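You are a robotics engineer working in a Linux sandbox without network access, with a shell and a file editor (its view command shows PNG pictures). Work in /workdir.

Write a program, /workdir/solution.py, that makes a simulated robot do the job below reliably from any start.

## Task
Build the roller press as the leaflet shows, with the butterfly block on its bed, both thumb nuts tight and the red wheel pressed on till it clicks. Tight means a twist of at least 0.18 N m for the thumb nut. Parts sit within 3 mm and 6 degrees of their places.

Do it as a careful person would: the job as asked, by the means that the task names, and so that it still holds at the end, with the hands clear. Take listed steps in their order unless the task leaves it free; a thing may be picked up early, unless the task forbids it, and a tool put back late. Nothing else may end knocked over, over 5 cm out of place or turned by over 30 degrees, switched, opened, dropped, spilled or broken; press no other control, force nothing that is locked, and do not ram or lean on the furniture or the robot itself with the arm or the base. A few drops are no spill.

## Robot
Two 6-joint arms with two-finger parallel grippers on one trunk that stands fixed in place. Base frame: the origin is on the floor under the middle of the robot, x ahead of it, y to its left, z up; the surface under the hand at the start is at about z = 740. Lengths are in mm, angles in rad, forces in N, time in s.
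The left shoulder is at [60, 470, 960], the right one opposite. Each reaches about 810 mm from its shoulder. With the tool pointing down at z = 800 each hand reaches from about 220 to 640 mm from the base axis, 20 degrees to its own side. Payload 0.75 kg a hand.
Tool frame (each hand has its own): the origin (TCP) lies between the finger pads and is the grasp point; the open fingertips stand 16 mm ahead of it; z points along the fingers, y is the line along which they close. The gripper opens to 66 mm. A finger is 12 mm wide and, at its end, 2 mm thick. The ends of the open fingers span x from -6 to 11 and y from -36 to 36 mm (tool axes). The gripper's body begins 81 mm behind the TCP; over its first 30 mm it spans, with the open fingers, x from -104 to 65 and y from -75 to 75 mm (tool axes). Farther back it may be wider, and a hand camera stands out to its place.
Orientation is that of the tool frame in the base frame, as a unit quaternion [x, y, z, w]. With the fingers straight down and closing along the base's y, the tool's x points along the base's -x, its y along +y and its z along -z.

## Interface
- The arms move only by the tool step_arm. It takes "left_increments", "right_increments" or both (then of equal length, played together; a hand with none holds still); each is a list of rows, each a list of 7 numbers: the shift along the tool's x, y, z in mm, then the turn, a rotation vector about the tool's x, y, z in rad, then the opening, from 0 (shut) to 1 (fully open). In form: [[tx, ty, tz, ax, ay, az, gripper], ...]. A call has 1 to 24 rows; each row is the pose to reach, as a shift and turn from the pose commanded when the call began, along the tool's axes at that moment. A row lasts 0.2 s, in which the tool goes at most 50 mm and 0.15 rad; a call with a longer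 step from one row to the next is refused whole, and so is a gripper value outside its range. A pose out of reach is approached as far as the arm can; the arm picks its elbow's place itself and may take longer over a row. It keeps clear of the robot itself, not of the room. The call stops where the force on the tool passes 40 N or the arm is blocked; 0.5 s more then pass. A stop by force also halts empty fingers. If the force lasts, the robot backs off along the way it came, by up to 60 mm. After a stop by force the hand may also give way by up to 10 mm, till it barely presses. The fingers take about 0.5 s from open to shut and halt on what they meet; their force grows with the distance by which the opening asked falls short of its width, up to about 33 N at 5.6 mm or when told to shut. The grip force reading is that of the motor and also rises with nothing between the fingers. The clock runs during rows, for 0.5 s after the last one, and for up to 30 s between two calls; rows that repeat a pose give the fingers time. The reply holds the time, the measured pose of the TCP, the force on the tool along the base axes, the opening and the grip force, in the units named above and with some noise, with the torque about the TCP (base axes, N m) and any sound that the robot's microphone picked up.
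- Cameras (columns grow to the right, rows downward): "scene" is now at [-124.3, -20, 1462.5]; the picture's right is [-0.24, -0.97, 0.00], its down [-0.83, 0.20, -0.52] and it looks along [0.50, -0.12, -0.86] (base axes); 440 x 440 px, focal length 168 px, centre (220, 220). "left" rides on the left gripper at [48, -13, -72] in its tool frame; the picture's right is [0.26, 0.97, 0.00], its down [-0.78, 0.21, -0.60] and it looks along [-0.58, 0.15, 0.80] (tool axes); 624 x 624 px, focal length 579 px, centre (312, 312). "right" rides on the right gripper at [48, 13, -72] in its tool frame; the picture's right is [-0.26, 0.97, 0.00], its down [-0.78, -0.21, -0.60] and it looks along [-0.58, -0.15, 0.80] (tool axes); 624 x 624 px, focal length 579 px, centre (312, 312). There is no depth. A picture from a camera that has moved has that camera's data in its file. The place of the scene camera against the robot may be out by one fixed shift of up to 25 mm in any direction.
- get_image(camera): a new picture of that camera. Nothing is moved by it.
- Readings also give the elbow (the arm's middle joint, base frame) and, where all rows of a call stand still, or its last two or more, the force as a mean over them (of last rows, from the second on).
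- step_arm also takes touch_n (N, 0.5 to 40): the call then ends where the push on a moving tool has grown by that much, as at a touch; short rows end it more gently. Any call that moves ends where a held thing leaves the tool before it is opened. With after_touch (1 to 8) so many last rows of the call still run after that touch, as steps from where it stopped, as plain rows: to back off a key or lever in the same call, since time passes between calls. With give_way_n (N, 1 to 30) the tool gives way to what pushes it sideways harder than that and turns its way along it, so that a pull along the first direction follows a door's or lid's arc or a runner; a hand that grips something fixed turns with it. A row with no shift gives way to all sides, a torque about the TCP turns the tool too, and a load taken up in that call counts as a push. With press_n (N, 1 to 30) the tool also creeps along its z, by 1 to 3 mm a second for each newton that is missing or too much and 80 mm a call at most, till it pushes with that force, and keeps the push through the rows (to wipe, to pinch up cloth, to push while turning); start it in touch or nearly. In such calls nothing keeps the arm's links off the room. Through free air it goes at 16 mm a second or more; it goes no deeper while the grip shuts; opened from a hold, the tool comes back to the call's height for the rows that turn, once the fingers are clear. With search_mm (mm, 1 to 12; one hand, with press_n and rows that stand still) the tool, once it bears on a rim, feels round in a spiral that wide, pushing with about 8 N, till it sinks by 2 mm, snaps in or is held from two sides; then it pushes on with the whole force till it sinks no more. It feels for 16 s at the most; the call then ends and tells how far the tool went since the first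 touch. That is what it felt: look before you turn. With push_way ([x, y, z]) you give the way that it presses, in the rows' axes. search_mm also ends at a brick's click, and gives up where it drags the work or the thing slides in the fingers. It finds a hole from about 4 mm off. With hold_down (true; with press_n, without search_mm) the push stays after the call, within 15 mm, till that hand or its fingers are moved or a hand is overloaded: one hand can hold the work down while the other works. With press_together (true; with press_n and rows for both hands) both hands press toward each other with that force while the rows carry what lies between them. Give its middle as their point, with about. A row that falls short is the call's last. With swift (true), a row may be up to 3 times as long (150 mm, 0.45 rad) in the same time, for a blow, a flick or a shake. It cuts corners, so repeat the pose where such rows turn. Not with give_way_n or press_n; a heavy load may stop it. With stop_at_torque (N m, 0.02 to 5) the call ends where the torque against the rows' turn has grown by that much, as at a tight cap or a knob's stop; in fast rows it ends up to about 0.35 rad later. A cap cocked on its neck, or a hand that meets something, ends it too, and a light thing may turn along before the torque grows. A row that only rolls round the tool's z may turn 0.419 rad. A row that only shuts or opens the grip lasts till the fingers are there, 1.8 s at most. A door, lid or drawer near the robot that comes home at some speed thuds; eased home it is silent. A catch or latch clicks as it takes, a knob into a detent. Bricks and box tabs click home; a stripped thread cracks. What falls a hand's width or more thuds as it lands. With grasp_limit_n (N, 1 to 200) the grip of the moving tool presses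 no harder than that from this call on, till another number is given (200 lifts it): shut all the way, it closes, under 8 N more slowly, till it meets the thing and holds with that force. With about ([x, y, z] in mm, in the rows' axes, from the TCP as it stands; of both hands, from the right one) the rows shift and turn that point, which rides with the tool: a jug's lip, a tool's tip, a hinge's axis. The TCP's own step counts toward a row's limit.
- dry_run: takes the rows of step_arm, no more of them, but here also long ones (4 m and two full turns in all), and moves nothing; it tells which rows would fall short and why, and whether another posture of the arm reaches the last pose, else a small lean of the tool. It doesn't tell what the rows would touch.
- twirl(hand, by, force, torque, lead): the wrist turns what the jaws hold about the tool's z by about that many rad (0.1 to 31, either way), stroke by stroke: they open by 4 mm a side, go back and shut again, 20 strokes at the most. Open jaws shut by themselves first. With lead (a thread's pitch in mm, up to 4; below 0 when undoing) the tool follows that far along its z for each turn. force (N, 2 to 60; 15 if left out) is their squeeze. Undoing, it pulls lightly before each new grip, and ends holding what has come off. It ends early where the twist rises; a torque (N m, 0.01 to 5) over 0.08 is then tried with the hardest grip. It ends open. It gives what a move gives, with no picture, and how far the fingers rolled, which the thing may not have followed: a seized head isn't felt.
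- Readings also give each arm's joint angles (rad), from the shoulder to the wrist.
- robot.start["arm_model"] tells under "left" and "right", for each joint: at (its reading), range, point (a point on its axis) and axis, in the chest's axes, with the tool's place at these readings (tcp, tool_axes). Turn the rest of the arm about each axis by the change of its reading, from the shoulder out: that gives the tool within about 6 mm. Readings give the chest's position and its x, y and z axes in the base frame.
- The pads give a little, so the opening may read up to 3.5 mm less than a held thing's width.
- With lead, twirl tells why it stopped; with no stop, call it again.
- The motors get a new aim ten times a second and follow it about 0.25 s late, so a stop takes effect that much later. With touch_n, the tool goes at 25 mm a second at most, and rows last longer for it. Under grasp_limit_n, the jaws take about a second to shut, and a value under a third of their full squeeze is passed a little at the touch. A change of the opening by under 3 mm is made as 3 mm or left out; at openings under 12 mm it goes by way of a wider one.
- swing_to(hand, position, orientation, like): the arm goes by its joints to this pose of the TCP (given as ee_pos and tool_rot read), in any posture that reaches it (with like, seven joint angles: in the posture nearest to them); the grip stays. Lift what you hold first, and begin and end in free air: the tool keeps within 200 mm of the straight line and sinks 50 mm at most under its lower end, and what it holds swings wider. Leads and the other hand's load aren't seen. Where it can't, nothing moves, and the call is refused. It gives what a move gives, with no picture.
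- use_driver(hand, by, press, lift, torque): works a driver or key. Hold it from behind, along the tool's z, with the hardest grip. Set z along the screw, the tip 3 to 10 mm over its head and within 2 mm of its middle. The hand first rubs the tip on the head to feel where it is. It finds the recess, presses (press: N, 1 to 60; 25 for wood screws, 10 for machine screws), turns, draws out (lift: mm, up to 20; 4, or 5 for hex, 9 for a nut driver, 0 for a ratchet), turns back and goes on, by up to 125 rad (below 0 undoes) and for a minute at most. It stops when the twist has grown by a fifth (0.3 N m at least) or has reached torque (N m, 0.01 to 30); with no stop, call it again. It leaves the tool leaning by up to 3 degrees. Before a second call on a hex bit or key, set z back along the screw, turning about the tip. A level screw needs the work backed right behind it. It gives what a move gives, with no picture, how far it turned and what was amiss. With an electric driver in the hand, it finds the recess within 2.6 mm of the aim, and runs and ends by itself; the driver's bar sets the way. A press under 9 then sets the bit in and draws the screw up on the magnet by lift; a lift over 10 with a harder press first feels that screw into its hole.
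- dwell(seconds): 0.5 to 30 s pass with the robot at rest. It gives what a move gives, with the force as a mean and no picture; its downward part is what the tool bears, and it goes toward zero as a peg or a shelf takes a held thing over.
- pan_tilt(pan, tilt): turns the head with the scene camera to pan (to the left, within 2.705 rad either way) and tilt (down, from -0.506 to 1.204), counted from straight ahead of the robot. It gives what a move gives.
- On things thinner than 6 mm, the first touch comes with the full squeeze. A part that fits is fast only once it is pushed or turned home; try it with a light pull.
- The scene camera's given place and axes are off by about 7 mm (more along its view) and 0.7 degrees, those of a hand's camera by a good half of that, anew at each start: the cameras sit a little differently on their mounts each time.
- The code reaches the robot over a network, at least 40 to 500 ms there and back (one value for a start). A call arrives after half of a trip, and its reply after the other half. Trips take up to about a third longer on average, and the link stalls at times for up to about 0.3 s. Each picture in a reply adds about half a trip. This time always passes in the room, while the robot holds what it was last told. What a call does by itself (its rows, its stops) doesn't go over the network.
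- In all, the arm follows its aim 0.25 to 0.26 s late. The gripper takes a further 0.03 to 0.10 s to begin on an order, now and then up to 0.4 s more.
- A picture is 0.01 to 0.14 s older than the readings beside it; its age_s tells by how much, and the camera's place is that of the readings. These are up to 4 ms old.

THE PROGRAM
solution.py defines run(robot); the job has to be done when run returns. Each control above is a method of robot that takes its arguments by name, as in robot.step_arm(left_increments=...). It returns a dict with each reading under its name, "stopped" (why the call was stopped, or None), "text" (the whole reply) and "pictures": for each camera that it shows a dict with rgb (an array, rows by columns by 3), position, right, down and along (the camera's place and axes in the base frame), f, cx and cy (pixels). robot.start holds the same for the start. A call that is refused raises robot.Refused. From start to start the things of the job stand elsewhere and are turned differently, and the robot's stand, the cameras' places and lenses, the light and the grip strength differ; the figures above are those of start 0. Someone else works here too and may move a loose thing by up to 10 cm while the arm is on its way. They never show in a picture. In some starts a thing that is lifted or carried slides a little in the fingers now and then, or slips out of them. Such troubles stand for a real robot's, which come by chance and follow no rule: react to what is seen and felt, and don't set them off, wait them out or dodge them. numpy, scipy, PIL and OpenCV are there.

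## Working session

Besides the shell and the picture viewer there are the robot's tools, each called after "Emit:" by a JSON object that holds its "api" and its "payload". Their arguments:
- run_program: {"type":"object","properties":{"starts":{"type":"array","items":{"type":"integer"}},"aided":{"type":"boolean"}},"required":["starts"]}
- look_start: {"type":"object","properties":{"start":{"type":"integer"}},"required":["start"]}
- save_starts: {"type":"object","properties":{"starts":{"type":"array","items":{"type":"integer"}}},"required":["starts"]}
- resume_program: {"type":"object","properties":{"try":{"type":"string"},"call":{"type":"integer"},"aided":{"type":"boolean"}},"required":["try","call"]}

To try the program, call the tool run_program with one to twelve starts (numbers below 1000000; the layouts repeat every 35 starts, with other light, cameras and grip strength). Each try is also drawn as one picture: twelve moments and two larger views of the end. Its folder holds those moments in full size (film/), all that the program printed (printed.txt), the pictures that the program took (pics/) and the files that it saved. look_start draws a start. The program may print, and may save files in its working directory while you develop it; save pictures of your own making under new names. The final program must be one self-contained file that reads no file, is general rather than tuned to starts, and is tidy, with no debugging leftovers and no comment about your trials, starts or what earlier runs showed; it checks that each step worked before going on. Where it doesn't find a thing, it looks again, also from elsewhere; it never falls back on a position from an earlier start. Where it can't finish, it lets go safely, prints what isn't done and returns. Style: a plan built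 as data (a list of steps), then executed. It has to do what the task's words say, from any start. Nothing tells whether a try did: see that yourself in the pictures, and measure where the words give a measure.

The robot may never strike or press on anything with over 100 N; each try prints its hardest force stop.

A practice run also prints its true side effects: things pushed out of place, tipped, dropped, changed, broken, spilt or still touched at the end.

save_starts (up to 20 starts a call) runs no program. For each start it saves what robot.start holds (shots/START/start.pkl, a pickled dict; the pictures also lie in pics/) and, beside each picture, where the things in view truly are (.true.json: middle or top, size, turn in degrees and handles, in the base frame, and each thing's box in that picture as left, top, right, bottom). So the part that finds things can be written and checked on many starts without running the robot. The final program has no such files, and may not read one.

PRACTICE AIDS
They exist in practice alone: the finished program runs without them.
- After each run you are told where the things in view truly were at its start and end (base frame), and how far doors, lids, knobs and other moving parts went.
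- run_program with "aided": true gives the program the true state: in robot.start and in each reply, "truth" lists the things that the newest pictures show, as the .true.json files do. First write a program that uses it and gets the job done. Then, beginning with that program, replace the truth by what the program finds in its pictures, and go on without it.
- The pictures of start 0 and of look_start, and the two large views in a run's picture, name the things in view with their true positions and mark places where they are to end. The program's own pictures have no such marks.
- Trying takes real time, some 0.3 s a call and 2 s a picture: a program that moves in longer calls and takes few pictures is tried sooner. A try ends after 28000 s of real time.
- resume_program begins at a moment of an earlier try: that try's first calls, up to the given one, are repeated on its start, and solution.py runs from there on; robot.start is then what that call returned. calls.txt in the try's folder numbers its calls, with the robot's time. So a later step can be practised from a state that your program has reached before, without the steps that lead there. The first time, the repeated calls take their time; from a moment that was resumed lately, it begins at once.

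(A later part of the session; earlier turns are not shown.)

```bash
cd /workdir/dev && cat job.py | sed -n 216,400p; cat main.py
```

```text
            self.line_up(step, step.travel)
            if self.enter(step, aside):
                return
        raise Trouble(f"the {step.kind.name} does not go in")

    def back_out(self, step, out):
        self.body.relax(step.thing.carrier)
        self.bring(step, out, free=False)
        self.remeasure(step)

    def line_up(self, step, mouth):
        for out in (7, 5, 3.5):
            self.bring(step, mouth + out, free=mouth == step.travel)
            self.measure(step)
            along, across, turn = self.offset(step)
            if across < 2 and turn < 0.8 and along < mouth + 9:
                break

    def enter(self, step, aside):
        """Pushes a part lightly into its guide's mouth, and a little harder if it catches there. False if it stays out."""
        thing = step.thing
        for beyond in (3, 7):
            goal = self.target(step, max(step.travel - step.bite - beyond, step.short))[:3, 3] + aside
            self.body.advance(thing.carrier, thing.place.value[:3, 3], goal, self.inward(step))
            self.remeasure(step)
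            along, across, _ = self.offset(step)
            depth = step.travel - along
            if not step.bite - 1.4 < depth < step.bite:
                break
        return depth >= step.bite and across < 3.5

    def seat(self, step):
        """Lowers a part along its guide till it sits, and lets go. Where it catches, it is lifted and aimed anew."""
        thing, left = step.thing, 0
        if 0 < step.ledge < self.offset(step)[0]:
            self.line_up(step, step.ledge)
        for attempt, aside in self.tries(step, 8):
            if attempt:
                self.back_out(step, min(step.short + max(1.8 * left, left + 3), step.travel - step.bite))
            self.bring(step, step.short - min(0.5 + attempt, 2.5), False, aside)
            self.remeasure(step)
            along, across, _ = self.offset(step)
            left = along - step.short
            if left < 2.2 and (across < 1.3 or attempt > 2):
                break
        self.release(thing.carrier, thing.opening, self.base)
        self.expect(step, step.short + 2)

    def expect(self, step, mm):
        """Takes it that a part has gone on by so much toward its place."""
        step.thing.place.value = shifted(step.thing.place.value, -step.way * np.clip(self.offset(step)[0], 0, mm))

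    def screw(self, step):
        """Runs a nut down its rod stroke by stroke, till it is tight."""
        nut, arm = step.thing, step.thing.carrier
        nut.hand_to(self.base)
        self.body.relax(arm)
        for _ in range(14):
            start = arm.aim[5]
            step.unfastened = not self.wind_on(step, arm)
            self.expect(step, PITCH * (arm.aim[5] - start) / (2 * np.pi))
            if not step.unfastened:
                self.release(arm, nut.width + 9)
                return
            self.body.relax(arm)
            self.body.grip(arm, nut.width + 22)
            self.body.roll(arm, 0)
            self.body.roll(arm, -STROKE)
            self.remeasure(step)
            self.centre_on(step, arm)
        raise Trouble(f"the {step.kind.name} does not get tight")

    def wind_on(self, step, arm):
        """Turns a nut on by a stroke, in short steps once the twist rises. True if it has become tight."""
        self.body.grip(arm, 0)
        if abs(arm.width - step.thing.width) > 4:
            raise Trouble(f"the {step.kind.name} is not between the fingers")
        self.body.strive({arm: arm.pressing(arm.q, 4 * self.inward(step))})
        twists = [0]
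        while arm.aim[5] < STROKE - 0.05 and min(twists[-2:]) < TIGHT:
            self.body.orbit(arm, min(arm.aim[5] + (1.12 if twists[-1] < SNUG else 0.14), STROKE), self.inward(step))
            twists.append(-arm.twist)
        return min(twists[-2:]) >= TIGHT

    def centre_on(self, step, arm):
        """Sets the open fingers square round a nut."""
        T = arm.tool()
        upright = twist(np.r_[0, 0, 0, np.cross(T[:3, 2], self.inward(step))]) @ T
        goal = pose((step.thing.pose() @ grasps(NUT)[0].T @ PAD)[:3, 3], upright[:3, :3]) @ inv(PAD)
        if np.linalg.norm(untwist(inv(T) @ goal) / spread(1.3, 1.5)) > 1:
            self.body.line(arm, goal, 4)
            self.body.relax(arm)

    def press_on(self, step):
        """Pushes the wheel on while the other hand holds the press by its bridge, and sets the roller back in the middle."""
        wheel, arm = step.thing, step.thing.carrier
        if step.unfastened:
            other = self.body.other(arm)
            bridge = next(earlier for earlier in self.steps if earlier.kind is BRIDGE)
            self.body.relax(arm)
            self.clasp(*self.grip_for(bridge, [other], arm_solids(arm)))
            self.push_home(step, arm, other)
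            self.release(other, other.width + 8)
            wheel.slide(2, 2)
            self.base.unsettle((3, 3, 0), (0, 0, 2))
            step.host.thing.unsettle(2, 1)
            self.attend(step, 0)
        for _ in range(5):
            off = (self.target(step.host) - step.host.thing.pose())[:3, 3] @ self.inward(step)
            if abs(off) < 1.2:
                break
            before = arm.tool()[:3, 3]
            self.body.advance(arm, (0, 0, 0), before + off * self.inward(step), self.inward(step))
            self.body.relax(arm)
            step.host.thing.unsettle(2, 1)
            self.remeasure(step)
        self.release(arm, wheel.opening, self.base)

    def push_home(self, step, arm, other):
        """Pushes a part harder and harder against the other hand till it clicks."""
        way, start, stand, clicks = self.inward(step), arm.tool(), other.q, self.body.clicks
        for force in range(4, 37, 4):
            gone = (arm.tool() - start)[:3, 3] @ way
            q = arm.joints(shifted(start, gone * way))
            if self.body.clicks > clicks or gone > 25 or np.isnan(q).any():
                break
            brace = -0.8 * max(force - 5, 0) * way - 8 * np.array(UP)
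            self.body.strive({arm: arm.pressing(q, force * way), other: other.pressing(stand, brace, rub=0)})
        self.body.relax(arm, other)
        step.unfastened = self.body.clicks == clicks
        if step.unfastened:
            raise Trouble(f"the {step.kind.name} does not click")

    def recover(self):
        """Brings the hands into a state from which any step can begin."""
        self.body.relax(*self.body.arms)
        if self.site is not None:
            self.base.unsettle((3, 3, 0), (0, 0, 2))
        for arm in self.body.arms:
            for thing in self.held(arm):
                if thing is self.base:
                    self.release_base(arm)
                elif arm.width < thing.width - 6:
                    self.world.forget(thing)
                elif thing.credit > 1:
                    self.release(arm, thing.opening, self.base)
            if not self.held(arm) and arm.opening < OPEN:
                self.release(arm, min(max(arm.width + 7 * (arm.opening == 0), 4), OPEN))
        for arm in self.body.arms:
            self.draw_back(arm)
            if arm.adrift and self.park(arm):
                with contextlib.suppress(self.robot.Refused):
                    self.body.regain(arm)

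    def persist(self, action, *things, tries=8):
        """Does something, if need be several times over. False if it does not come off."""
        for attempt in range(tries):
            self.intent = []
            try:
                if attempt:
                    self.recover()
                action(*things)
                return True
            except (Trouble, self.robot.Refused) as trouble:
                print(f"Trying again: {trouble}")
                self.world.snags += self.intent
        return False

    def stand_clear(self):
        """Puts down whatever is in a hand, and takes the arms away."""
        self.recover()
        for arm in self.body.arms:
            for thing in self.held(arm):
                carry = lay_down(self.world, thing)
                if carry is None:
                    raise Trouble(f"no spot for the {thing.kind.name}")
                self.carry(carry)
                self.set_down(carry)
        if not all([self.park(arm) for arm in self.body.arms]):
            raise Trouble("no clear path away from the press")
from job import *


def plan_for(job):
    """The whole job as a list of steps: what each is to achieve, the action, and what that acts on."""
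    plan = [("find the base", job.get_bearings), ("find the parts", job.survey), ("bring the base within reach", job.site_base)]
    for step in job.steps:
        plan.append((f"fit the {step.kind.name}", job.fit, step))
        plan += [(f"confirm the {earlier.kind.name}'s place", job.fit, earlier) for earlier in step.nudges]
    return plan


def run(robot):
    job = Job(robot)
    plan = plan_for(job)
    while plan and job.persist(*plan[0][1:]):
        plan.pop(0)
    clear = job.persist(job.stand_clear, tries=3)
    undone = [name for name, *_ in plan] + ["take the hands clear"] * (not clear)
    print("Not done: " + "; ".join(undone) if undone else "The press is built.")
```

```bash
cd /workdir/dev && cat hands.py parts.py
```

```text
from scout import *


class Hands(Scout):
    """Takes things up and puts them down, by sight."""

    def watch(self, eye, *things):
        """Takes a picture and measures the things in it; gives the fit of the last."""
        picture = self.look(eye)
        return [self.world.match(picture, thing) for thing in things][-1]

    def inspect(self, eye, thing):
        """Makes sure from close by that a loose thing lies as was thought."""
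        before = thing.pose()
        fit = self.world.examine(self.look(eye), thing)
        if fit is None or fit.quality < 0.33:
            self.world.forget(thing)
            raise Trouble(f"the {thing.kind.name} is not where it was")
        if unlike(thing.shape, before, thing.pose(), 12, 15):
            raise Trouble(f"the {thing.kind.name} lies otherwise than it seemed")

    def clasp(self, arm, thing, berth, k):
        """Shuts a hand on a thing as an option of its berth has it; gives the tool's pose in the thing's frame."""
        grasp = berth.options[k][0]
        hand = berth.twin(k) @ grasp.T
        ready = lambda back: thing.pose() @ hand @ pose((0, 0, -back))
        self.intent = [berth.tools[k]]
        self.go(arm, arm.joints(ready(BACK_OFF)))
        (self.inspect if thing.carrier is None else self.watch)(arm, thing)
        arm.opening = berth.opening(k)
        self.body.line(arm, ready(18), 6)
        self.watch(arm, thing)
        self.body.line(arm, ready(0), 5)
        miss = np.linalg.norm((inv(ready(0)) @ arm.tool())[:3, 3] * (1, 0.6, 0.6))
        if miss > 6:
            raise Trouble(f"the hand does not get to the {thing.kind.name}")
        if miss > 1.5:
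            self.body.advance(arm, (0, 0, 0), ready(0)[:3, 3], ready(0)[:3, 2])
        self.body.relax(arm)
        self.body.grip(arm, 0)
        if not -5 < arm.width - grasp.width < 2.5:
            thing.unsettle(5, 10)
            raise Trouble(f"the {thing.kind.name} is not between the fingers")
        return hand

    def take(self, arm, thing, berth, k):
        """Takes hold of a thing, which the fingers draw square and into their middle."""
        hand = self.clasp(arm, thing, berth, k)
        thing.hand_to(arm)
        thing.width, thing.opening, thing.way_out = arm.width, berth.opening(k), berth.way
        self.belief.loosen(thing.place, grip_cov(inv(hand), (0.7, 3, 0.7), (4, 1.5, 4)))
        J = np.zeros((6, len(self.belief.cov)))
        J[:, thing.place.at] = adjoint(thing.place.value)
        self.belief.impose(J, -untwist(thing.place.value @ hand), spread((1e3, 0.5, 1e3), (1, 1e3, 1)))

    def check_grip(self, arm, thing, hold):
        """Makes sure that a thing is still between the fingers, and about as it was planned for."""
        if arm.width < thing.width - 6:
            raise Trouble(f"the {thing.kind.name} has slipped out")
        thing.slide(1, 1.5)
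        self.watch(arm, thing)
        if np.linalg.norm(untwist(inv(PAD) @ thing.place.value @ inv(hold) @ PAD) / spread(7, 12)) > 1:
            raise Trouble(f"the {thing.kind.name} has slid in the fingers")

    def release(self, arm, opening, carrier=None):
        """Lets go of what a hand holds, and draws the hand back."""
        self.body.relax(arm)
        for thing in self.held(arm):
            thing.hand_to(carrier)
        self.body.grip(arm, opening)
        self.body.retreat(arm, -BACK_OFF * arm.tool()[:3, 2])
        self.body.grip(arm, OPEN)

    def carry(self, carry):
        """Takes a thing up, if it is not in the hand yet, and brings it to the start of its way into a berth."""
        arm, thing, place = carry.arm, carry.thing, carry.place
        loose = thing.carrier is None
        if loose:
            self.take(arm, thing, carry.pick, carry.taking)
            thing.turn(carry.pick.twin(carry.taking))
        thing.turn(inv(place.twin(carry.putting)))
        hold = thing.place.value
        if loose:
            self.body.retreat(arm, (0, 0, LIFT), free=False)
            self.draw_back(arm)
            self.check_grip(arm, thing, hold)
        self.intent = [place.tools[carry.putting]]
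        self.go(arm, arm.joints(shifted(place.T, place.way * place.travel) @ inv(thing.place.value)))
        self.check_grip(arm, thing, hold)
        thing.opening, thing.way_out = place.opening(carry.putting), place.way

    def set_down(self, carry):
        """Stands a held thing on the spot that it hangs over."""
        arm, thing = carry.arm, carry.thing
        self.body.line(arm, shifted(carry.place.T, (0, 0, -2.5)) @ inv(thing.place.value), 4, free=False)
        self.release(arm, thing.opening)
        thing.unsettle(2, 3)
        self.world.examine(self.look(arm), thing)

    def draw_back(self, arm):
        """Takes a hand, with what it holds, clear of the things that it is among."""
        for _ in range(4):
            held = self.held(arm)
            if self.room(arm).gap(movers(arm, arm.q, held), 2) >= 2:
                return
            self.body.retreat(arm, 22 * (held[0].way_out if held else -arm.tool()[:3, 2]), free=False)

    def haul(self, arm, base, stops):
        """Drags the base over the table through some poses."""
        hold = inv(base.place.value)
        for T in stops:
            for _ in range(3):
                self.body.follow(arm, [arm.joints(T @ hold)], 6, free=False, load=0.9 * arm.lag())
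                if np.linalg.norm(untwist(inv(T @ hold) @ arm.tool()) / spread(14, 9)) < 1:
                    break
            else:
                return

    def observe(self, arm, thing, host, poses):
        """Turns the other hand's camera on a held thing at the first of its poses to come, clear of them all."""
        also = [(SWEEP, T @ inv(thing.place.value)) for T in poses if thing.kind is NUT] + arm_solids(arm)
        also += [solid for T in poses for solid in hand_solids(T @ inv(thing.place.value), OPEN, arm.name)]
        focus = apply(poses[0], thing.shape.middle * (1, 1, 0))
        return self.face(self.body.other(arm), focus, [(thing.shape, poses[0]), (host.shape, host.pose())], also)


def turn_between(shape, A, B):
    """The angle in degrees between two poses of a shape."""
    if shape.spin is not None:
        return np.degrees(np.arccos(min(A[:3, shape.spin] @ B[:3, shape.spin], 1)))
    return np.degrees(np.linalg.norm(untwist(inv(A) @ B)[3:]))


def unlike(shape, A, B, mm, degrees):
    """Whether two poses of a shape differ by more than so much."""
    return np.linalg.norm(apply(A, shape.middle) - apply(B, shape.middle)) > mm or turn_between(shape, A, B) > degrees
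from shape import *

UP = (0, 0, 1)
UPRIGHT = np.eye(3)
RODS = ((68, 16), (-68, -16))


def flat(outline, axis, at):
    return np.insert(np.array(outline, float), axis, at, axis=1)


def base_shape():
    outline = rounded(85, 70, 8)
    end = prism(np.vstack([outline[outline[:, 0] > 0], [(54.5, 70), (54.5, -70)]]), 2, 0, 20)
    plate = (mirrored([end] + mirrored([box(20.5, 54.5, 28.5, 70, 0, 20)], 1), 0)
             + mirrored([box(-20.5, 20.5, 56.5, 70, 0, 20), box(-20.5, 20.5, 28.5, 43.5, 0, 20)], 1)
             + [box(-39.5, 39.5, -28.5, 28.5, 0, 20), box(-54.5, 54.5, -70, 70, 0, 8)])
    rods = [np.vstack([prism(circle(4, x, y, 16), 2, 20, 125), flat(circle(3, x, y, 16), 2, 128)]) for x, y in RODS]
    label = flat([(-76, -62.7), (-32, -62.7), (-32, -46.3), (-76, -46.3)], 2, 20)
    return Shape(plate + rods, ["green"] * len(plate) + [""], [(label, UP, "warm")], step=3)


def cheek_shape():
    prong = prism([(8.1, 25), (28, 25), (28, 100), (10.1, 100), (8.1, 98)], 0, -7, 7)
    return Shape(mirrored([prong], 1) + [box(-7, 7, -28, 28, 0, 25)], ["green"])


def rest_shape():
    head = prism([(-20, 33), (20, 33), (34, 48), (34, 55), (-34, 55), (-34, 48)], 1, -6, 6)
    ear = prism([(29, 55), (34, 55), (34, 61), (30.6, 61), (29, 59.4)], 1, -6, 6)
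    return Shape([box(-20, 20, -6, 6, 0, 33), head] + mirrored([ear], 0), ["white"])


def slider_shape(height, paint, notch_below):
    """A bearing or a pressure block: a notched body between two flanges."""
    (y0, z0), (y1, z1), y2 = (2.1, height - 10), (4.6, height - 7), 6.4
    halves = ([(0, 0), (7.7, 0), (7.7, z0), (0, z0)], [(y0, z0), (7.7, z0), (7.7, z1), (y1, z1)],
              [(y1, z1), (7.7, z1), (7.7, height), (y2, height)])
    pieces = [prism(half, 0, -10.5, 10.5) for half in halves] + mirrored([box(7.5, 10.5, 7.7, 13, 0, height)], 0)
    pieces = [piece * (1, 1, -1) + (0, 0, height) if notch_below else piece for piece in mirrored(pieces, 1)]
    return Shape(pieces, [paint], step=1.5)


def roller_shape(reach, paint):
    return Shape([prism(circle(15, n=32), 0, -33, 33), prism(circle(4, n=16), 0, -60, reach)], [paint, "steel"], spin=0)


def bed_shape():
    frame = [box(-26, 26, -80.6, -76.6, 8, 12), box(-26, 26, -39, -35, 8, 12)] + mirrored([box(22, 26, -76.6, -39, 8, 12)], 0)
    return Shape([box(-28, 28, -85, 85, 0, 8)] + frame, ["dark"], step=2.5)


def block_shape():
    wing = np.array([(1.6, 8.3), (5, 11.4), (10, 13.7), (14, 13.9), (16.5, 12.7), (17.8, 10.6), (16.9, 6.2), (13.3, 1.9),
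                     (8.3, -1.1), (11.6, -6.8), (12, -9.6), (10.7, -11.7), (7.6, -12.2), (4, -10.4), (2, -8.6)])
    butterfly = flat(np.vstack([wing, wing[::-1] * (-1, 1)]), 2, 13.5)
    return Shape([box(-21, 21, -18, 18, 0, 12)], ["warm"], [(butterfly, UP, "teal")])


def bridge_shape():
    holes = [(flat(circle(4.7, x, y, 12), 2, 10), UP, "") for x, y in RODS]
    return Shape([prism(rounded(82, 25, 6), 2, 0, 10)], ["green"], holes, step=2.5)


def nut_shape():
    return Shape([np.vstack([prism(circle(12.5), 2, 0, 13.5), flat(circle(11.3), 2, 15)])], ["gold"], step=1.5, spin=2)


def wheel_shape():
    return Shape([np.vstack([prism(circle(24.6, n=32), 0, -8, 8), prism(circle(23.6, n=32), 0, -9, 9)])], ["red"], [(flat(circle(4.4, n=12), 0, -9), (-1, 0, 0), "")], spin=0)


def finger_pieces():
    """One finger; y counts from half the opening."""
    tip = flat([(-0.7, 0), (9.2, 0), (9.2, 2), (-0.7, 2)], 2, 15.1)
    waist = flat([(-17, 4.4), (18, 4.4), (18, 21.5), (-17, 21.5)], 2, -29)
    return [np.vstack([tip, waist]), np.vstack([waist, box(-29, 31, 6.5, 29, -62, -52)]), box(-21, 21, 8, 30, -81, -62)]


def palm_pieces(*sides):
    housing = prism([(-28, -152), (-28, -125), (-62, -122), (-95, -101), (-115, -122), (-75, -155)], 1, -23, 23)
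    return [box(-24, 26, -75, 75, -107, -81), box(-28, 24, -20, 20, -200, -107), housing,
            *(box(26, 68, 0, 28 * side, -95, -66) for side in sides)]


class Kind:
    """A sort of thing: its shape, the patch of paint it is spotted by, how it may lie and be pinched."""

    def __init__(self, name, count, shape, patch, pinches=(), lies=(UPRIGHT,), same_turned=True, rocks=False, askew=180):
        self.name, self.count, self.shape, self.pinches, self.lies, self.rocks = name, count, shape, pinches, lies, rocks
        self.paint, self.girth, self.patch = patch[0], patch[1], np.array(patch[2:] or shape.middle, float)
        self.same_turned, self.fixed = same_turned, askew < 180
        self.twins = [pose(R=rot("z", yaw)) for yaw in (0, 180)[:1 + same_turned]]
        if shape.spin is not None:
            self.twins = [twin @ pose(R=rot("xyz"[shape.spin], a)) for twin in self.twins for a in range(0, 360, 15)]
        tilts = [rot("zxz", (-a, 20, a)) for a in range(0, 360, 60) if rocks]
        turns = [rot("z", yaw) @ lie for lie in [*lies, *tilts] for yaw in range(-askew, askew + 1, 10)]
        turns = {self.looks(R): R for R in turns}.values()
        self.stances = [pose((0, 0, self.rise(pose(R=R)) - (R @ shape.middle)[2]), R) for R in turns]
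        self.height = apply(self.stances[0], self.patch)[2]

    def looks(self, R):
        """A key that is the same for turns that cannot be told apart."""
        axes = slice(None) if self.shape.spin is None else self.shape.spin
        return min(tuple((R @ twin[:3, :3])[:, axes].round(1).flat) for twin in self.twins)

    def rise(self, T):
        """About how high the middle stands over the table, turned as in T."""
        return 4 - ((self.shape.corners - self.shape.middle) @ T[2, :3]).min()


def pinches(across, width, *points, cost=0.0):
    """Ways to pinch across an axis, with the fingers' ends 5 mm beyond each point."""
    return [(across, width, point, cost) for point in points]


def slider_pinches(height, other):
    return (pinches(0, 21, (0, 0, height)) + pinches(0, 21, (0, 5, height), (0, 0, other), cost=0.7)
            + pinches(1, 26, (9, 0, 14), cost=2))


ON_SIDES = (UPRIGHT, rot("y", 90), rot("x", 90), rot("x", 180))
BOARD = Kind("board", 2, Shape([box(-150, 150, -125, 125, 0, 6)], ["grey"], step=5), ("grey", 130), askew=20)
LEAFLET = Kind("leaflet", 1, Shape([prism([(0, 0), (1, 0), (126, 269), (125, 269)], 1, -210, 210)], ["paper"], step=8),
               ("paper", 170), same_turned=False, askew=30)
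BASE = Kind("base", 1, base_shape(), ("green", 80, 0, 0, 20), pinches(1, 13.5, (0, 63.2, 15.5), (0, -63.2, 15.5)),
            same_turned=False)
CHEEK = Kind("cheek", 2, cheek_shape(), ("green", 35), pinches(1, 56, (0, 0, 84)) + pinches(0, 14, (0, 18, 84), cost=1.5),
             (UPRIGHT, rot("y", 90)))
BEARING = Kind("bearing", 2, slider_shape(20, "gold", False), ("gold", 16),
               slider_pinches(8, 14), ON_SIDES, rocks=True)
DRIVE = Kind("drive roller", 1, roller_shape(96, "steel"), ("steel", 25, 0, 0, 0), pinches(1, 30, (2, 0, -3)),
             same_turned=False)
REST = Kind("bed rest", 2, rest_shape(), ("white", 30), pinches(1, 12, (0, 0, 47)) + pinches(1, 12, (24, 0, 50), cost=0.7)
            + pinches(0, 40, (0, 4, 11), cost=3), (UPRIGHT, rot("x", 90)))
BED = Kind("bed", 1, bed_shape(), ("dark", 45), pinches(0, 56, (0, 0, 6.5)) + pinches(0, 56, (0, -35, 6.5), (0, 35, 6.5), cost=0.5)
           + pinches(0, 56, (0, -67, 6.5), cost=3), same_turned=False, rocks=True)
BLOCK = Kind("butterfly block", 1, block_shape(), ("teal", 14, 0, 0, 13), pinches(0, 42, (0, 0, 11)) + pinches(1, 36, (0, 0, 11)),
             same_turned=False, rocks=True)
ROLLER = Kind("top roller", 1, roller_shape(60, "blue"), ("blue", 25), pinches(1, 30, (0, 0, -3)))
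PRESSER = Kind("pressure block", 2, slider_shape(26, "black", True), ("black", 17),
               slider_pinches(20, 14), ON_SIDES, rocks=True)
BRIDGE = Kind("bridge", 1, bridge_shape(), ("green", 45), pinches(1, 50, (0, 0, 7)) + pinches(1, 50, (25, 0, 7), cost=1))
NUT = Kind("thumb nut", 2, nut_shape(), ("gold", 13), pinches(1, 25, (0, 0, 9.5)) + pinches(1, 25, (0, 0, 12), cost=1.5), same_turned=False, rocks=True)
WHEEL = Kind("wheel", 1, wheel_shape(), ("red", 24), pinches(1, 49, (0, 0, -3)), (UPRIGHT, rot("y", 90), rot("y", -90)),
             same_turned=False)
PARTS = (BASE, WHEEL, ROLLER, BLOCK, BRIDGE, CHEEK, NUT, BEARING, BED, REST, DRIVE, PRESSER)


class Step:
    """A step of the leaflet: a part, its place on the base, and how it gets there.

    The part comes in against the direction way, guided by the part of the earlier step host (else by the base)
    over the last travel mm. It has found the guide once it is in by bite mm, is lined up anew where the guide
    narrows, ledge mm before its place, and is let go short mm before it. It may nudge the parts of earlier steps."""

    def __init__(self, kind, at, travel, host=None, short=0.0, ledge=0.0, way=UP, bite=2.2, ending="seat", nudges=()):
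        self.kind, self.place, self.travel, self.short, self.way = kind, pose(at), travel, short, np.array(way, float)
        self.host, self.bite, self.ledge, self.ending, self.nudges = host, bite, ledge, ending, nudges
        self.thing, self.unfastened, self.leeway = None, ending != "seat", 2.2


def leaflet_steps():
    cheeks = [Step(CHEEK, (x, 0, 8), 12) for x in (47, -47)]
    drive, bed = Step(DRIVE, (0, 0, 48), 64, ledge=21), Step(BED, (0, 0, 63), 6)
    top = Step(ROLLER, (0, 0, 86), 26, nudges=[bed])
    return [
        *cheeks,
        *(Step(BEARING, (x, 0, 33.5), 74.5, cheek) for x, cheek in zip((47, -47), cheeks)),
        drive,
        *(Step(REST, (0, y, 8), 12) for y in (50, -50)),
        bed,
        Step(BLOCK, (0, -57.8, 71), 4, bed, bite=1.5),
        top,
        *(Step(PRESSER, (x, 0, 80), 28, cheek, short=9, nudges=[top]) for x, cheek in zip((47, -47), cheeks)),
        Step(BRIDGE, (0, 0, 108), 20.5),
        *(Step(NUT, (x, y, 118), 10, bite=1.2, ending="screw") for x, y in RODS),
        Step(WHEEL, (96, 0, 48), 12, drive, way=(1, 0, 0), bite=9, ending="press_on", nudges=[bed]),
    ]
```

```bash
cd /workdir/dev && cat world.py
```

```text
from sight import *
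from arm import *

TABLE = 740.0
ROBOT_PLATE = Solid([box(-400, 188, -900, 900, 600, 850)], 25)
FINGER = Solid(finger_pieces(), 2.5)
PALMS = {"left": Solid(palm_pieces(-1)), "right": Solid(palm_pieces(1)), "either": Solid(palm_pieces(-1, 1))}
FOREARM = Solid([prism(circle(38, n=8), 2, -20, 320)])
UPPER_ARM = Solid([np.vstack([box(-30, 30, -45, 45, 0, 10), box(-30, 90, -45, 45, 290, 335)])])


def hand_solids(tool, opening, name="either"):
    side = pose((0, opening / 2, 0))
    return [(FINGER, tool @ side), (FINGER, tool @ np.diag([1.0, -1, 1, 1]) @ side), (PALMS[name], tool)]


def arm_solids(arm, q=None):
    frames = arm.frames(arm.q if q is None else q)
    return hand_solids(frames[-1] @ arm.slack.value, arm.width, arm.name) + [(FOREARM, frames[2]), (UPPER_ARM, frames[1])]


def upright_cov(T, mm, degrees):
    """A doubt given along the room's axes, in the axes of the pose T."""
    A = adjoint(pose(R=T[:3, :3].T))
    return A @ np.diag(spread(mm, degrees) ** 2) @ A.T


def grip_cov(T, mm, degrees):
    """A doubt given about the fingers' pads, in the axes of a thing that has the pose T in the hand."""
    A = adjoint(inv(T) @ PAD)
    return A @ np.diag(spread(mm, degrees) ** 2) @ A.T


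class Thing:
    """A thing whose pose is known relative to what carries it: the table, a hand or the base."""

    def __init__(self, kind, belief, T, cov):
        self.kind, self.shape, self.belief = kind, kind.shape, belief
        self.carrier, self.place = None, belief.add(T, cov)
        self.credit, self.way_out = 0.0, np.array(UP)
        self.width = self.opening = OPEN

    def pose(self):
        return self.place.value if self.carrier is None else self.carrier.pose() @ self.place.value

    def middle(self):
        return apply(self.pose(), self.shape.middle)

    def doubt(self):
        J = np.zeros((6, len(self.belief.cov))) if self.carrier is None else self.carrier.doubt()
        J[:, self.place.at] += adjoint(self.pose())
        return J

    def relative(self, frame):
        """How this thing moves against another thing or a hand with each unknown, in its own axes."""
        return adjoint(inv(self.pose())) @ (self.doubt() - (0 if frame is None else frame.doubt()))

    def hand_to(self, carrier):
        T = self.pose()
        self.belief.rebase(self.place, self.relative(carrier))
        self.carrier, self.place.value = carrier, T if carrier is None else inv(carrier.pose()) @ T

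    def turn(self, twin):
        """Counts the thing as turned in a way that leaves it looking the same."""
        J = np.zeros((6, len(self.belief.cov)))
        J[:, self.place.at] = adjoint(inv(twin))
        self.belief.rebase(self.place, J)
        self.place.value = self.place.value @ twin

    def unsettle(self, mm, degrees):
        self.belief.loosen(self.place, upright_cov(self.pose(), mm, degrees))

    def slide(self, mm, degrees):
        """Adds doubt as to how a thing sits between the fingers."""
        self.belief.loosen(self.place, grip_cov(self.place.value, (mm, 0.4, mm), (0.6, degrees, 0.6)))

    def pin(self, frame, local, sigma):
        """Takes in that the thing has this pose in the frame, give or take sigma along its own axes."""
        error = untwist(inv(self.pose()) @ (local if frame is None else frame.pose() @ local))
        self.belief.impose(self.relative(frame), error, sigma)

    def lay_flat(self):
        T = self.pose()
        level = pose((*T[:2, 3], TABLE + 2 * (self.kind is BASE)), rot("z", yaw_of(T)))
        self.pin(None, level, spread((1e3, 1e3, 0.3), (0.05, 0.05, 1e3)))


class World:
    """The things on the table, as the pictures show them."""

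    def __init__(self, belief, arms):
        self.belief, self.arms, self.things = belief, arms, []
        self.missed, self.stands, self.snags = {}, [], []

    def of(self, kind):
        """The things of a kind, the best attested first."""
        return sorted((thing for thing in self.things if thing.kind is kind), key=lambda thing: -thing.credit)[:kind.count]

    def real(self):
        return [thing for thing in self.things if thing in self.of(thing.kind)]

    def picture(self, data, eye):
        back = inv(eye.camera())
        covers = [(ROBOT_PLATE, back, 0)]
        for arm in self.arms:
            J = adjoint(inv(arm.tool())) @ (arm.doubt() - eye.camera_doubt(eye.q))
            unsure = min(np.sqrt(np.trace((J @ self.belief.cov @ J.T)[:3, :3])), 10)
            covers += [(solid, back @ T, 0.5 + unsure) for solid, T in arm_solids(arm)[:2 if arm is eye else 5]]
        return Picture(data, eye, covers)

    def blockers(self, picture, but=None):
        back = inv(picture.pose())
        others = [thing for thing in self.real() if thing is not but and thing.kind is not BOARD and thing.credit > 0.3]
        return picture.covers + [(thing.shape, back @ thing.pose(), 0.15) for thing in others]

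    def sight_doubt(self, picture, thing):
        J = adjoint(inv(thing.pose())) @ (thing.doubt() - picture.eye.camera_doubt(picture.q))
        return J, J @ self.belief.cov @ J.T

    def fit(self, picture, thing, more=0):
        cov = self.sight_doubt(picture, thing)[1] + 3 * self.floor(picture, thing) + more
        known = thing.carrier is not None or thing.credit > 1
        return picture.fit(thing.shape, inv(picture.pose()) @ thing.pose(), cov, self.blockers(picture, thing), known=known)

    def learn(self, picture, thing, fit):
        J = self.sight_doubt(picture, thing)[0]
        trusted = thing.kind is BASE or thing.credit > 0.55 and not thing.kind.fixed
        self.belief.measure(J, fit.pull, fit.information, self.floor(picture, thing), None if trusted else thing.place)

    def floor(self, picture, thing):
        """How finely a pose can be told from a picture at best."""
        ray = apply(inv(thing.pose()), picture.pose()[:3, 3]) - thing.shape.middle
        mm = 0.25 * np.linalg.norm(ray) / picture.f + 2 * thing.kind.fixed
        cov = np.diag(spread(mm, 0.05 + 30 * mm / thing.shape.radius) ** 2)
        cov[:3, :3] += np.outer(ray, ray) * max(0.15 / thing.shape.radius, 0.005 * (thing.kind is not BASE)) ** 2
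        A = adjoint(pose(thing.shape.middle))
        return A @ cov @ A.T

    def match(self, picture, thing):
        """Fits a thing to a picture, also where it has shifted, and learns from the fit if it is a good one."""
        fit = self.fit(picture, thing)
        if fit and fit.share > (0.12 if thing.kind is BASE else 0.3) and (fit.quality < 0.65 or fit.surprise > 25):
            if thing.carrier is picture.eye:
                fit = self.fit_slid(picture, thing, fit) or fit
            elif thing.carrier not in self.arms:
                fit = self.fit_shoved(picture, thing, fit) or fit
        if fit and thing.kind is BASE and thing.credit > 1 and fit.share > 0.25 and fit.edges < 0.3:
            self.retrieve(picture, thing)
        elif fit and fit.good:
            self.learn(picture, thing, fit)
        return fit

    def fit_shoved(self, picture, thing, fit):
        """A clearly better fit, if there is one, of a thing that may have been shoved a little."""
        wide = self.fit(picture, thing, upright_cov(thing.pose(), 6, 4))
        if wide is None or wide.verdict < max(fit.verdict + 0.12, 0.15):
            return None
        thing.unsettle(6, 4)
        return wide

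    def retrieve(self, picture, base):
        """Seeks the base round about where it was, after it has been pushed far."""
        C, before = picture.pose(), base.pose()
        ray = apply(inv(C) @ before, BASE.patch)
        for fit in contenders(picture, BASE, [ray / ray[2]], picture.covers):
            if fit.edges > 0.5 and (C @ fit.T)[:3, 0] @ before[:3, 0] > 0:
                self.settle(picture, base, fit)
                base.lay_flat()
                base.credit = 2
                return

    def fit_slid(self, picture, thing, fit):
        """A clearly better fit, if there is one, of a thing that may have swung or slid between the fingers."""
        tool, hold, blockers = thing.carrier.tool(), thing.place.value, self.blockers(picture, thing)
        hand, cov = inv(picture.pose()) @ tool, self.sight_doubt(picture, thing)[1] + self.floor(picture, thing)
        guesses = [shifted(hold, -by * tool[2, :3] * (1, 0, 1)) for by in (0, 5, 10, 15)]
        guesses += [PAD @ pose(R=rot("y", angle)) @ inv(PAD) @ hold for angle in (-40, -25, -12, 12, 25, 40)]
        fits = [picture.fit(thing.shape, hand @ T, cov + grip_cov(T, (3, 0.5, 3), (0.5, 5, 0.5)), blockers, known=True) for T in guesses]
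        best = max(filter(None, fits), key=lambda fit: fit.quality * min(fit.share, 0.5), default=None)
        if best is None or best.quality < max(0.48, fit.verdict + 0.6):
            return None
        change = untwist(inv(hand @ PAD) @ best.T @ inv(hold) @ PAD) * (1, 0, 1, 0, 1, 0)
        thing.place.value = PAD @ twist(change) @ inv(PAD) @ hold
        thing.slide(2, 3)
        return self.fit(picture, thing)

    def match_fingers(self, picture):
        """Learns from the hand's own fingertips how its camera sits. False if they are not made out."""
        arm, floor = picture.eye, np.diag(spread(0.15, 0.2) ** 2)
        tips = Shape(mirrored([finger_pieces()[0] + (0, arm.width / 2, 0)], 1), ["black"], step=1)
        J = adjoint(inv(arm.tool())) @ (arm.doubt() - arm.camera_doubt(arm.q))
        cov, T = J @ self.belief.cov @ J.T + floor, inv(arm.lens.value)
        fits = [picture.fit(tips, T, cov, [], shifted(T, by)) for by in [(0, 0, 0), *4 * np.eye(3), *-4 * np.eye(3)]]
        fit = max(filter(None, fits), key=lambda fit: fit.edges, default=None)
        if fit is None or fit.edges < 0.6:
            return False
        self.belief.measure(J, fit.pull, fit.information, floor)
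        return True

    def examine(self, picture, thing):
        """Fits a loose thing, and tries whether it lies in another way than was thought."""
        fit = self.match(picture, thing)
        doubtful = fit and fit.share > 0.6 and fit.quality < (0.7 if thing.kind.rocks else 0.4)
        if doubtful and thing.credit <= 1 and not thing.kind.fixed:
            fit = self.challenge(picture, thing, fit)
        if fit and fit.good and thing.kind is WHEEL:
            self.find_hole(picture, thing)
        return fit

    def find_hole(self, picture, wheel):
        """Tells the wheel's two faces apart by the dark hole in one of them."""
        T = inv(picture.pose()) @ wheel.pose()
        facing = unit(inv(T)[:3, 3])[0]
        rings = apply(T, flat(np.vstack([circle(1.8, n=8), circle(9, n=8)]), 0, 9 * np.sign(facing)))
        if abs(facing) > 0.25 and picture.shows(rings, self.blockers(picture, wheel)).all():
            x, y = picture.pixels(rings).round().astype(int).T
            inner, outer = np.median(picture.rgb[y, x, 0].reshape(2, 8), axis=1)
            if (inner < 0.8 * outer) != (facing < 0):
                wheel.turn(pose(R=rot("z", 180)))

    def review(self, picture):
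        """Checks the loose things against a picture and forgets those that have gone."""
        for thing in sorted(self.things, key=lambda thing: -thing.credit * thing.shape.radius):
            if thing.carrier is None:
                fit = self.examine(picture, thing)
                if fit and fit.share > 0.35 and thing.credit <= 1:
                    thing.credit = min(thing.credit + fit.share * fit.verdict, 1)
                if thing.credit < 0:
                    self.forget(thing)
                elif any(other.credit >= thing.credit for other in self.rivals(thing.kind, thing.pose()) if other is not thing):
                    self.things.remove(thing)

    def rivals(self, kind, T):
        return [thing for thing in self.things if thing.kind.fixed == kind.fixed and clash(thing, kind, T)]

    def forget(self, thing):
        self.things.remove(thing)
        self.missed[thing.kind] = np.append(thing.middle()[:2], TABLE)

    def middle(self):
        """The middle of the work area, between the two boards."""
        marks = [board.middle()[:2] - (0, np.copysign(280, board.middle()[1])) for board in self.of(BOARD)]
        marks = marks or [base.middle()[:2] for base in self.of(BASE)] or [self.arms[0].shoulder[:2, 3] * (1, 0) + (400, 0)]
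        return np.mean(marks, axis=0)

    def on_table(self, point):
        behind = [apply(inv(leaflet.pose()), point) for leaflet in self.of(LEAFLET)]
        return 200 < point[0] < 950 and abs(point[1]) < 750 and not any(x > -10 and abs(y) < 220 for x, y, _ in behind)

    def search(self, picture, kind, tries=8):
        """Looks all over a picture for things of a kind that are not known yet."""
        C, blockers = picture.pose(), self.blockers(picture)

        def wanted(ray):
            point = meets(C, ray, kind.height)
            return self.on_table(point) and picture.shows(apply(inv(C), [point]), [(solid, T, 2) for solid, T, _ in blockers])[0]

        reach = np.linalg.norm(meets(C, np.array([0, 0, 1]), kind.height) - C[:3, 3])
        rays = itertools.islice(picture.blobs(kind.paint, kind.girth * picture.f / reach, wanted), tries)
        for fit in contenders(picture, kind, rays, blockers):
            if fit.share > 0.45 and fit.quality > 0.5 and self.on_table(apply(C @ fit.T, kind.shape.middle)):
                self.adopt(picture, kind, fit)

    def challenge(self, picture, thing, fit):
        """Tries whether a loose thing lies in quite another way than was thought; gives the better fit."""
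        ray = apply(inv(picture.pose()) @ thing.pose(), thing.kind.patch)
        for rival in contenders(picture, thing.kind, [ray / ray[2]], self.blockers(picture, thing))[:1]:
            unlike = min(shape_gap(thing.shape, rival.T @ twin, fit.T) for twin in thing.kind.twins) > 0.22
            if unlike and rival.quality > max(fit.quality + 0.05, 0.5):
                self.settle(picture, thing, rival)
                return rival
        return fit

    def settle(self, picture, thing, fit):
        """Forgets where a thing was, and takes it to rest on the table as the fit has it."""
        T = picture.pose() @ fit.T
        rest = shifted(T, (0, 0, TABLE + thing.kind.rise(T) - apply(T, thing.shape.middle)[2]))
        thing.carrier, thing.place.value = None, rest
        self.belief.loosen(thing.place, upright_cov(T, (60, 60, 5), 20), keep=0)
        fit.pull = fit.information @ untwist(inv(rest) @ T)
        thing.credit = 0.0
        self.learn(picture, thing, fit)
        thing.credit = fit.share * fit.verdict
        if thing.kind is BOARD:
            thing.lay_flat()

    def adopt(self, picture, kind, fit):
        """Takes a find for a thing, unless a better one fills that space."""
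        T, credit = picture.pose() @ fit.T, fit.share * fit.verdict
        rivals = self.rivals(kind, T)
        if any(thing.credit >= credit for thing in rivals):
            return
        thing = Thing(kind, self.belief, T, np.zeros(6))
        self.settle(picture, thing, fit)
        self.things = [other for other in self.things if other not in rivals] + [thing]
        if kind is WHEEL:
            self.find_hole(picture, thing)


def meets(camera, ray, height):
    """Where a camera's ray comes down to a height over the table."""
    way = camera[:3, :3] @ ray
    return camera[:3, 3] + way * (TABLE + height - camera[2, 3]) / min(way[2], -0.05)


def contenders(picture, kind, rays, blockers):
    """The fits of a kind that rests on the table near these rays, the best first."""
    C, shape, guesses, fits = picture.pose(), kind.shape, [], []
    for ray in rays:
        patches = [apply(T, kind.patch) for T in kind.stances]
        poses = inv(C) @ [shifted(T, meets(C, ray, patch[2]) - patch) for T, patch in zip(kind.stances, patches)]
        guesses += picture.scan(shape, poses, [1 if T[2, 2] > 0.8 else 0.85 for T in kind.stances])
    guesses = [T for score, T in sorted(guesses, key=lambda guess: -guess[0])[:4 + 3 * kind.count] if score > 0.12]
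    guesses += [T @ pose(R=rot("z", 180)) for T in guesses[:2] if not (kind.same_turned or kind.fixed or kind is NUT)]
    for T in guesses:
        middle = apply(T, shape.middle)
        T = shifted(C @ T, meets(C, middle, kind.rise(C @ T)) - apply(C, middle))
        cov = upright_cov(T, 4 + shape.radius / 25, (8, 8, 8) if kind.rocks else (2.5, 2.5, 6))
        fits.append(picture.fit(shape, inv(C) @ T, cov, blockers))
    return sorted(filter(None, fits), key=lambda fit: -fit.share * fit.verdict)


def clash(thing, kind, T):
    """Whether a thing of this kind at T would stand in much the same place as the thing."""
    A = inv(thing.pose()) @ T
    if kind.fixed:
        return kind is thing.kind and np.linalg.norm(A[:2, 3]) < 260
    inside = [(a.distance(apply(M, b.spots)) < 2).mean() for a, b, M in ((thing.shape, kind.shape, A), (kind.shape, thing.shape, inv(A)))]
    return max(inside) > 0.25
```

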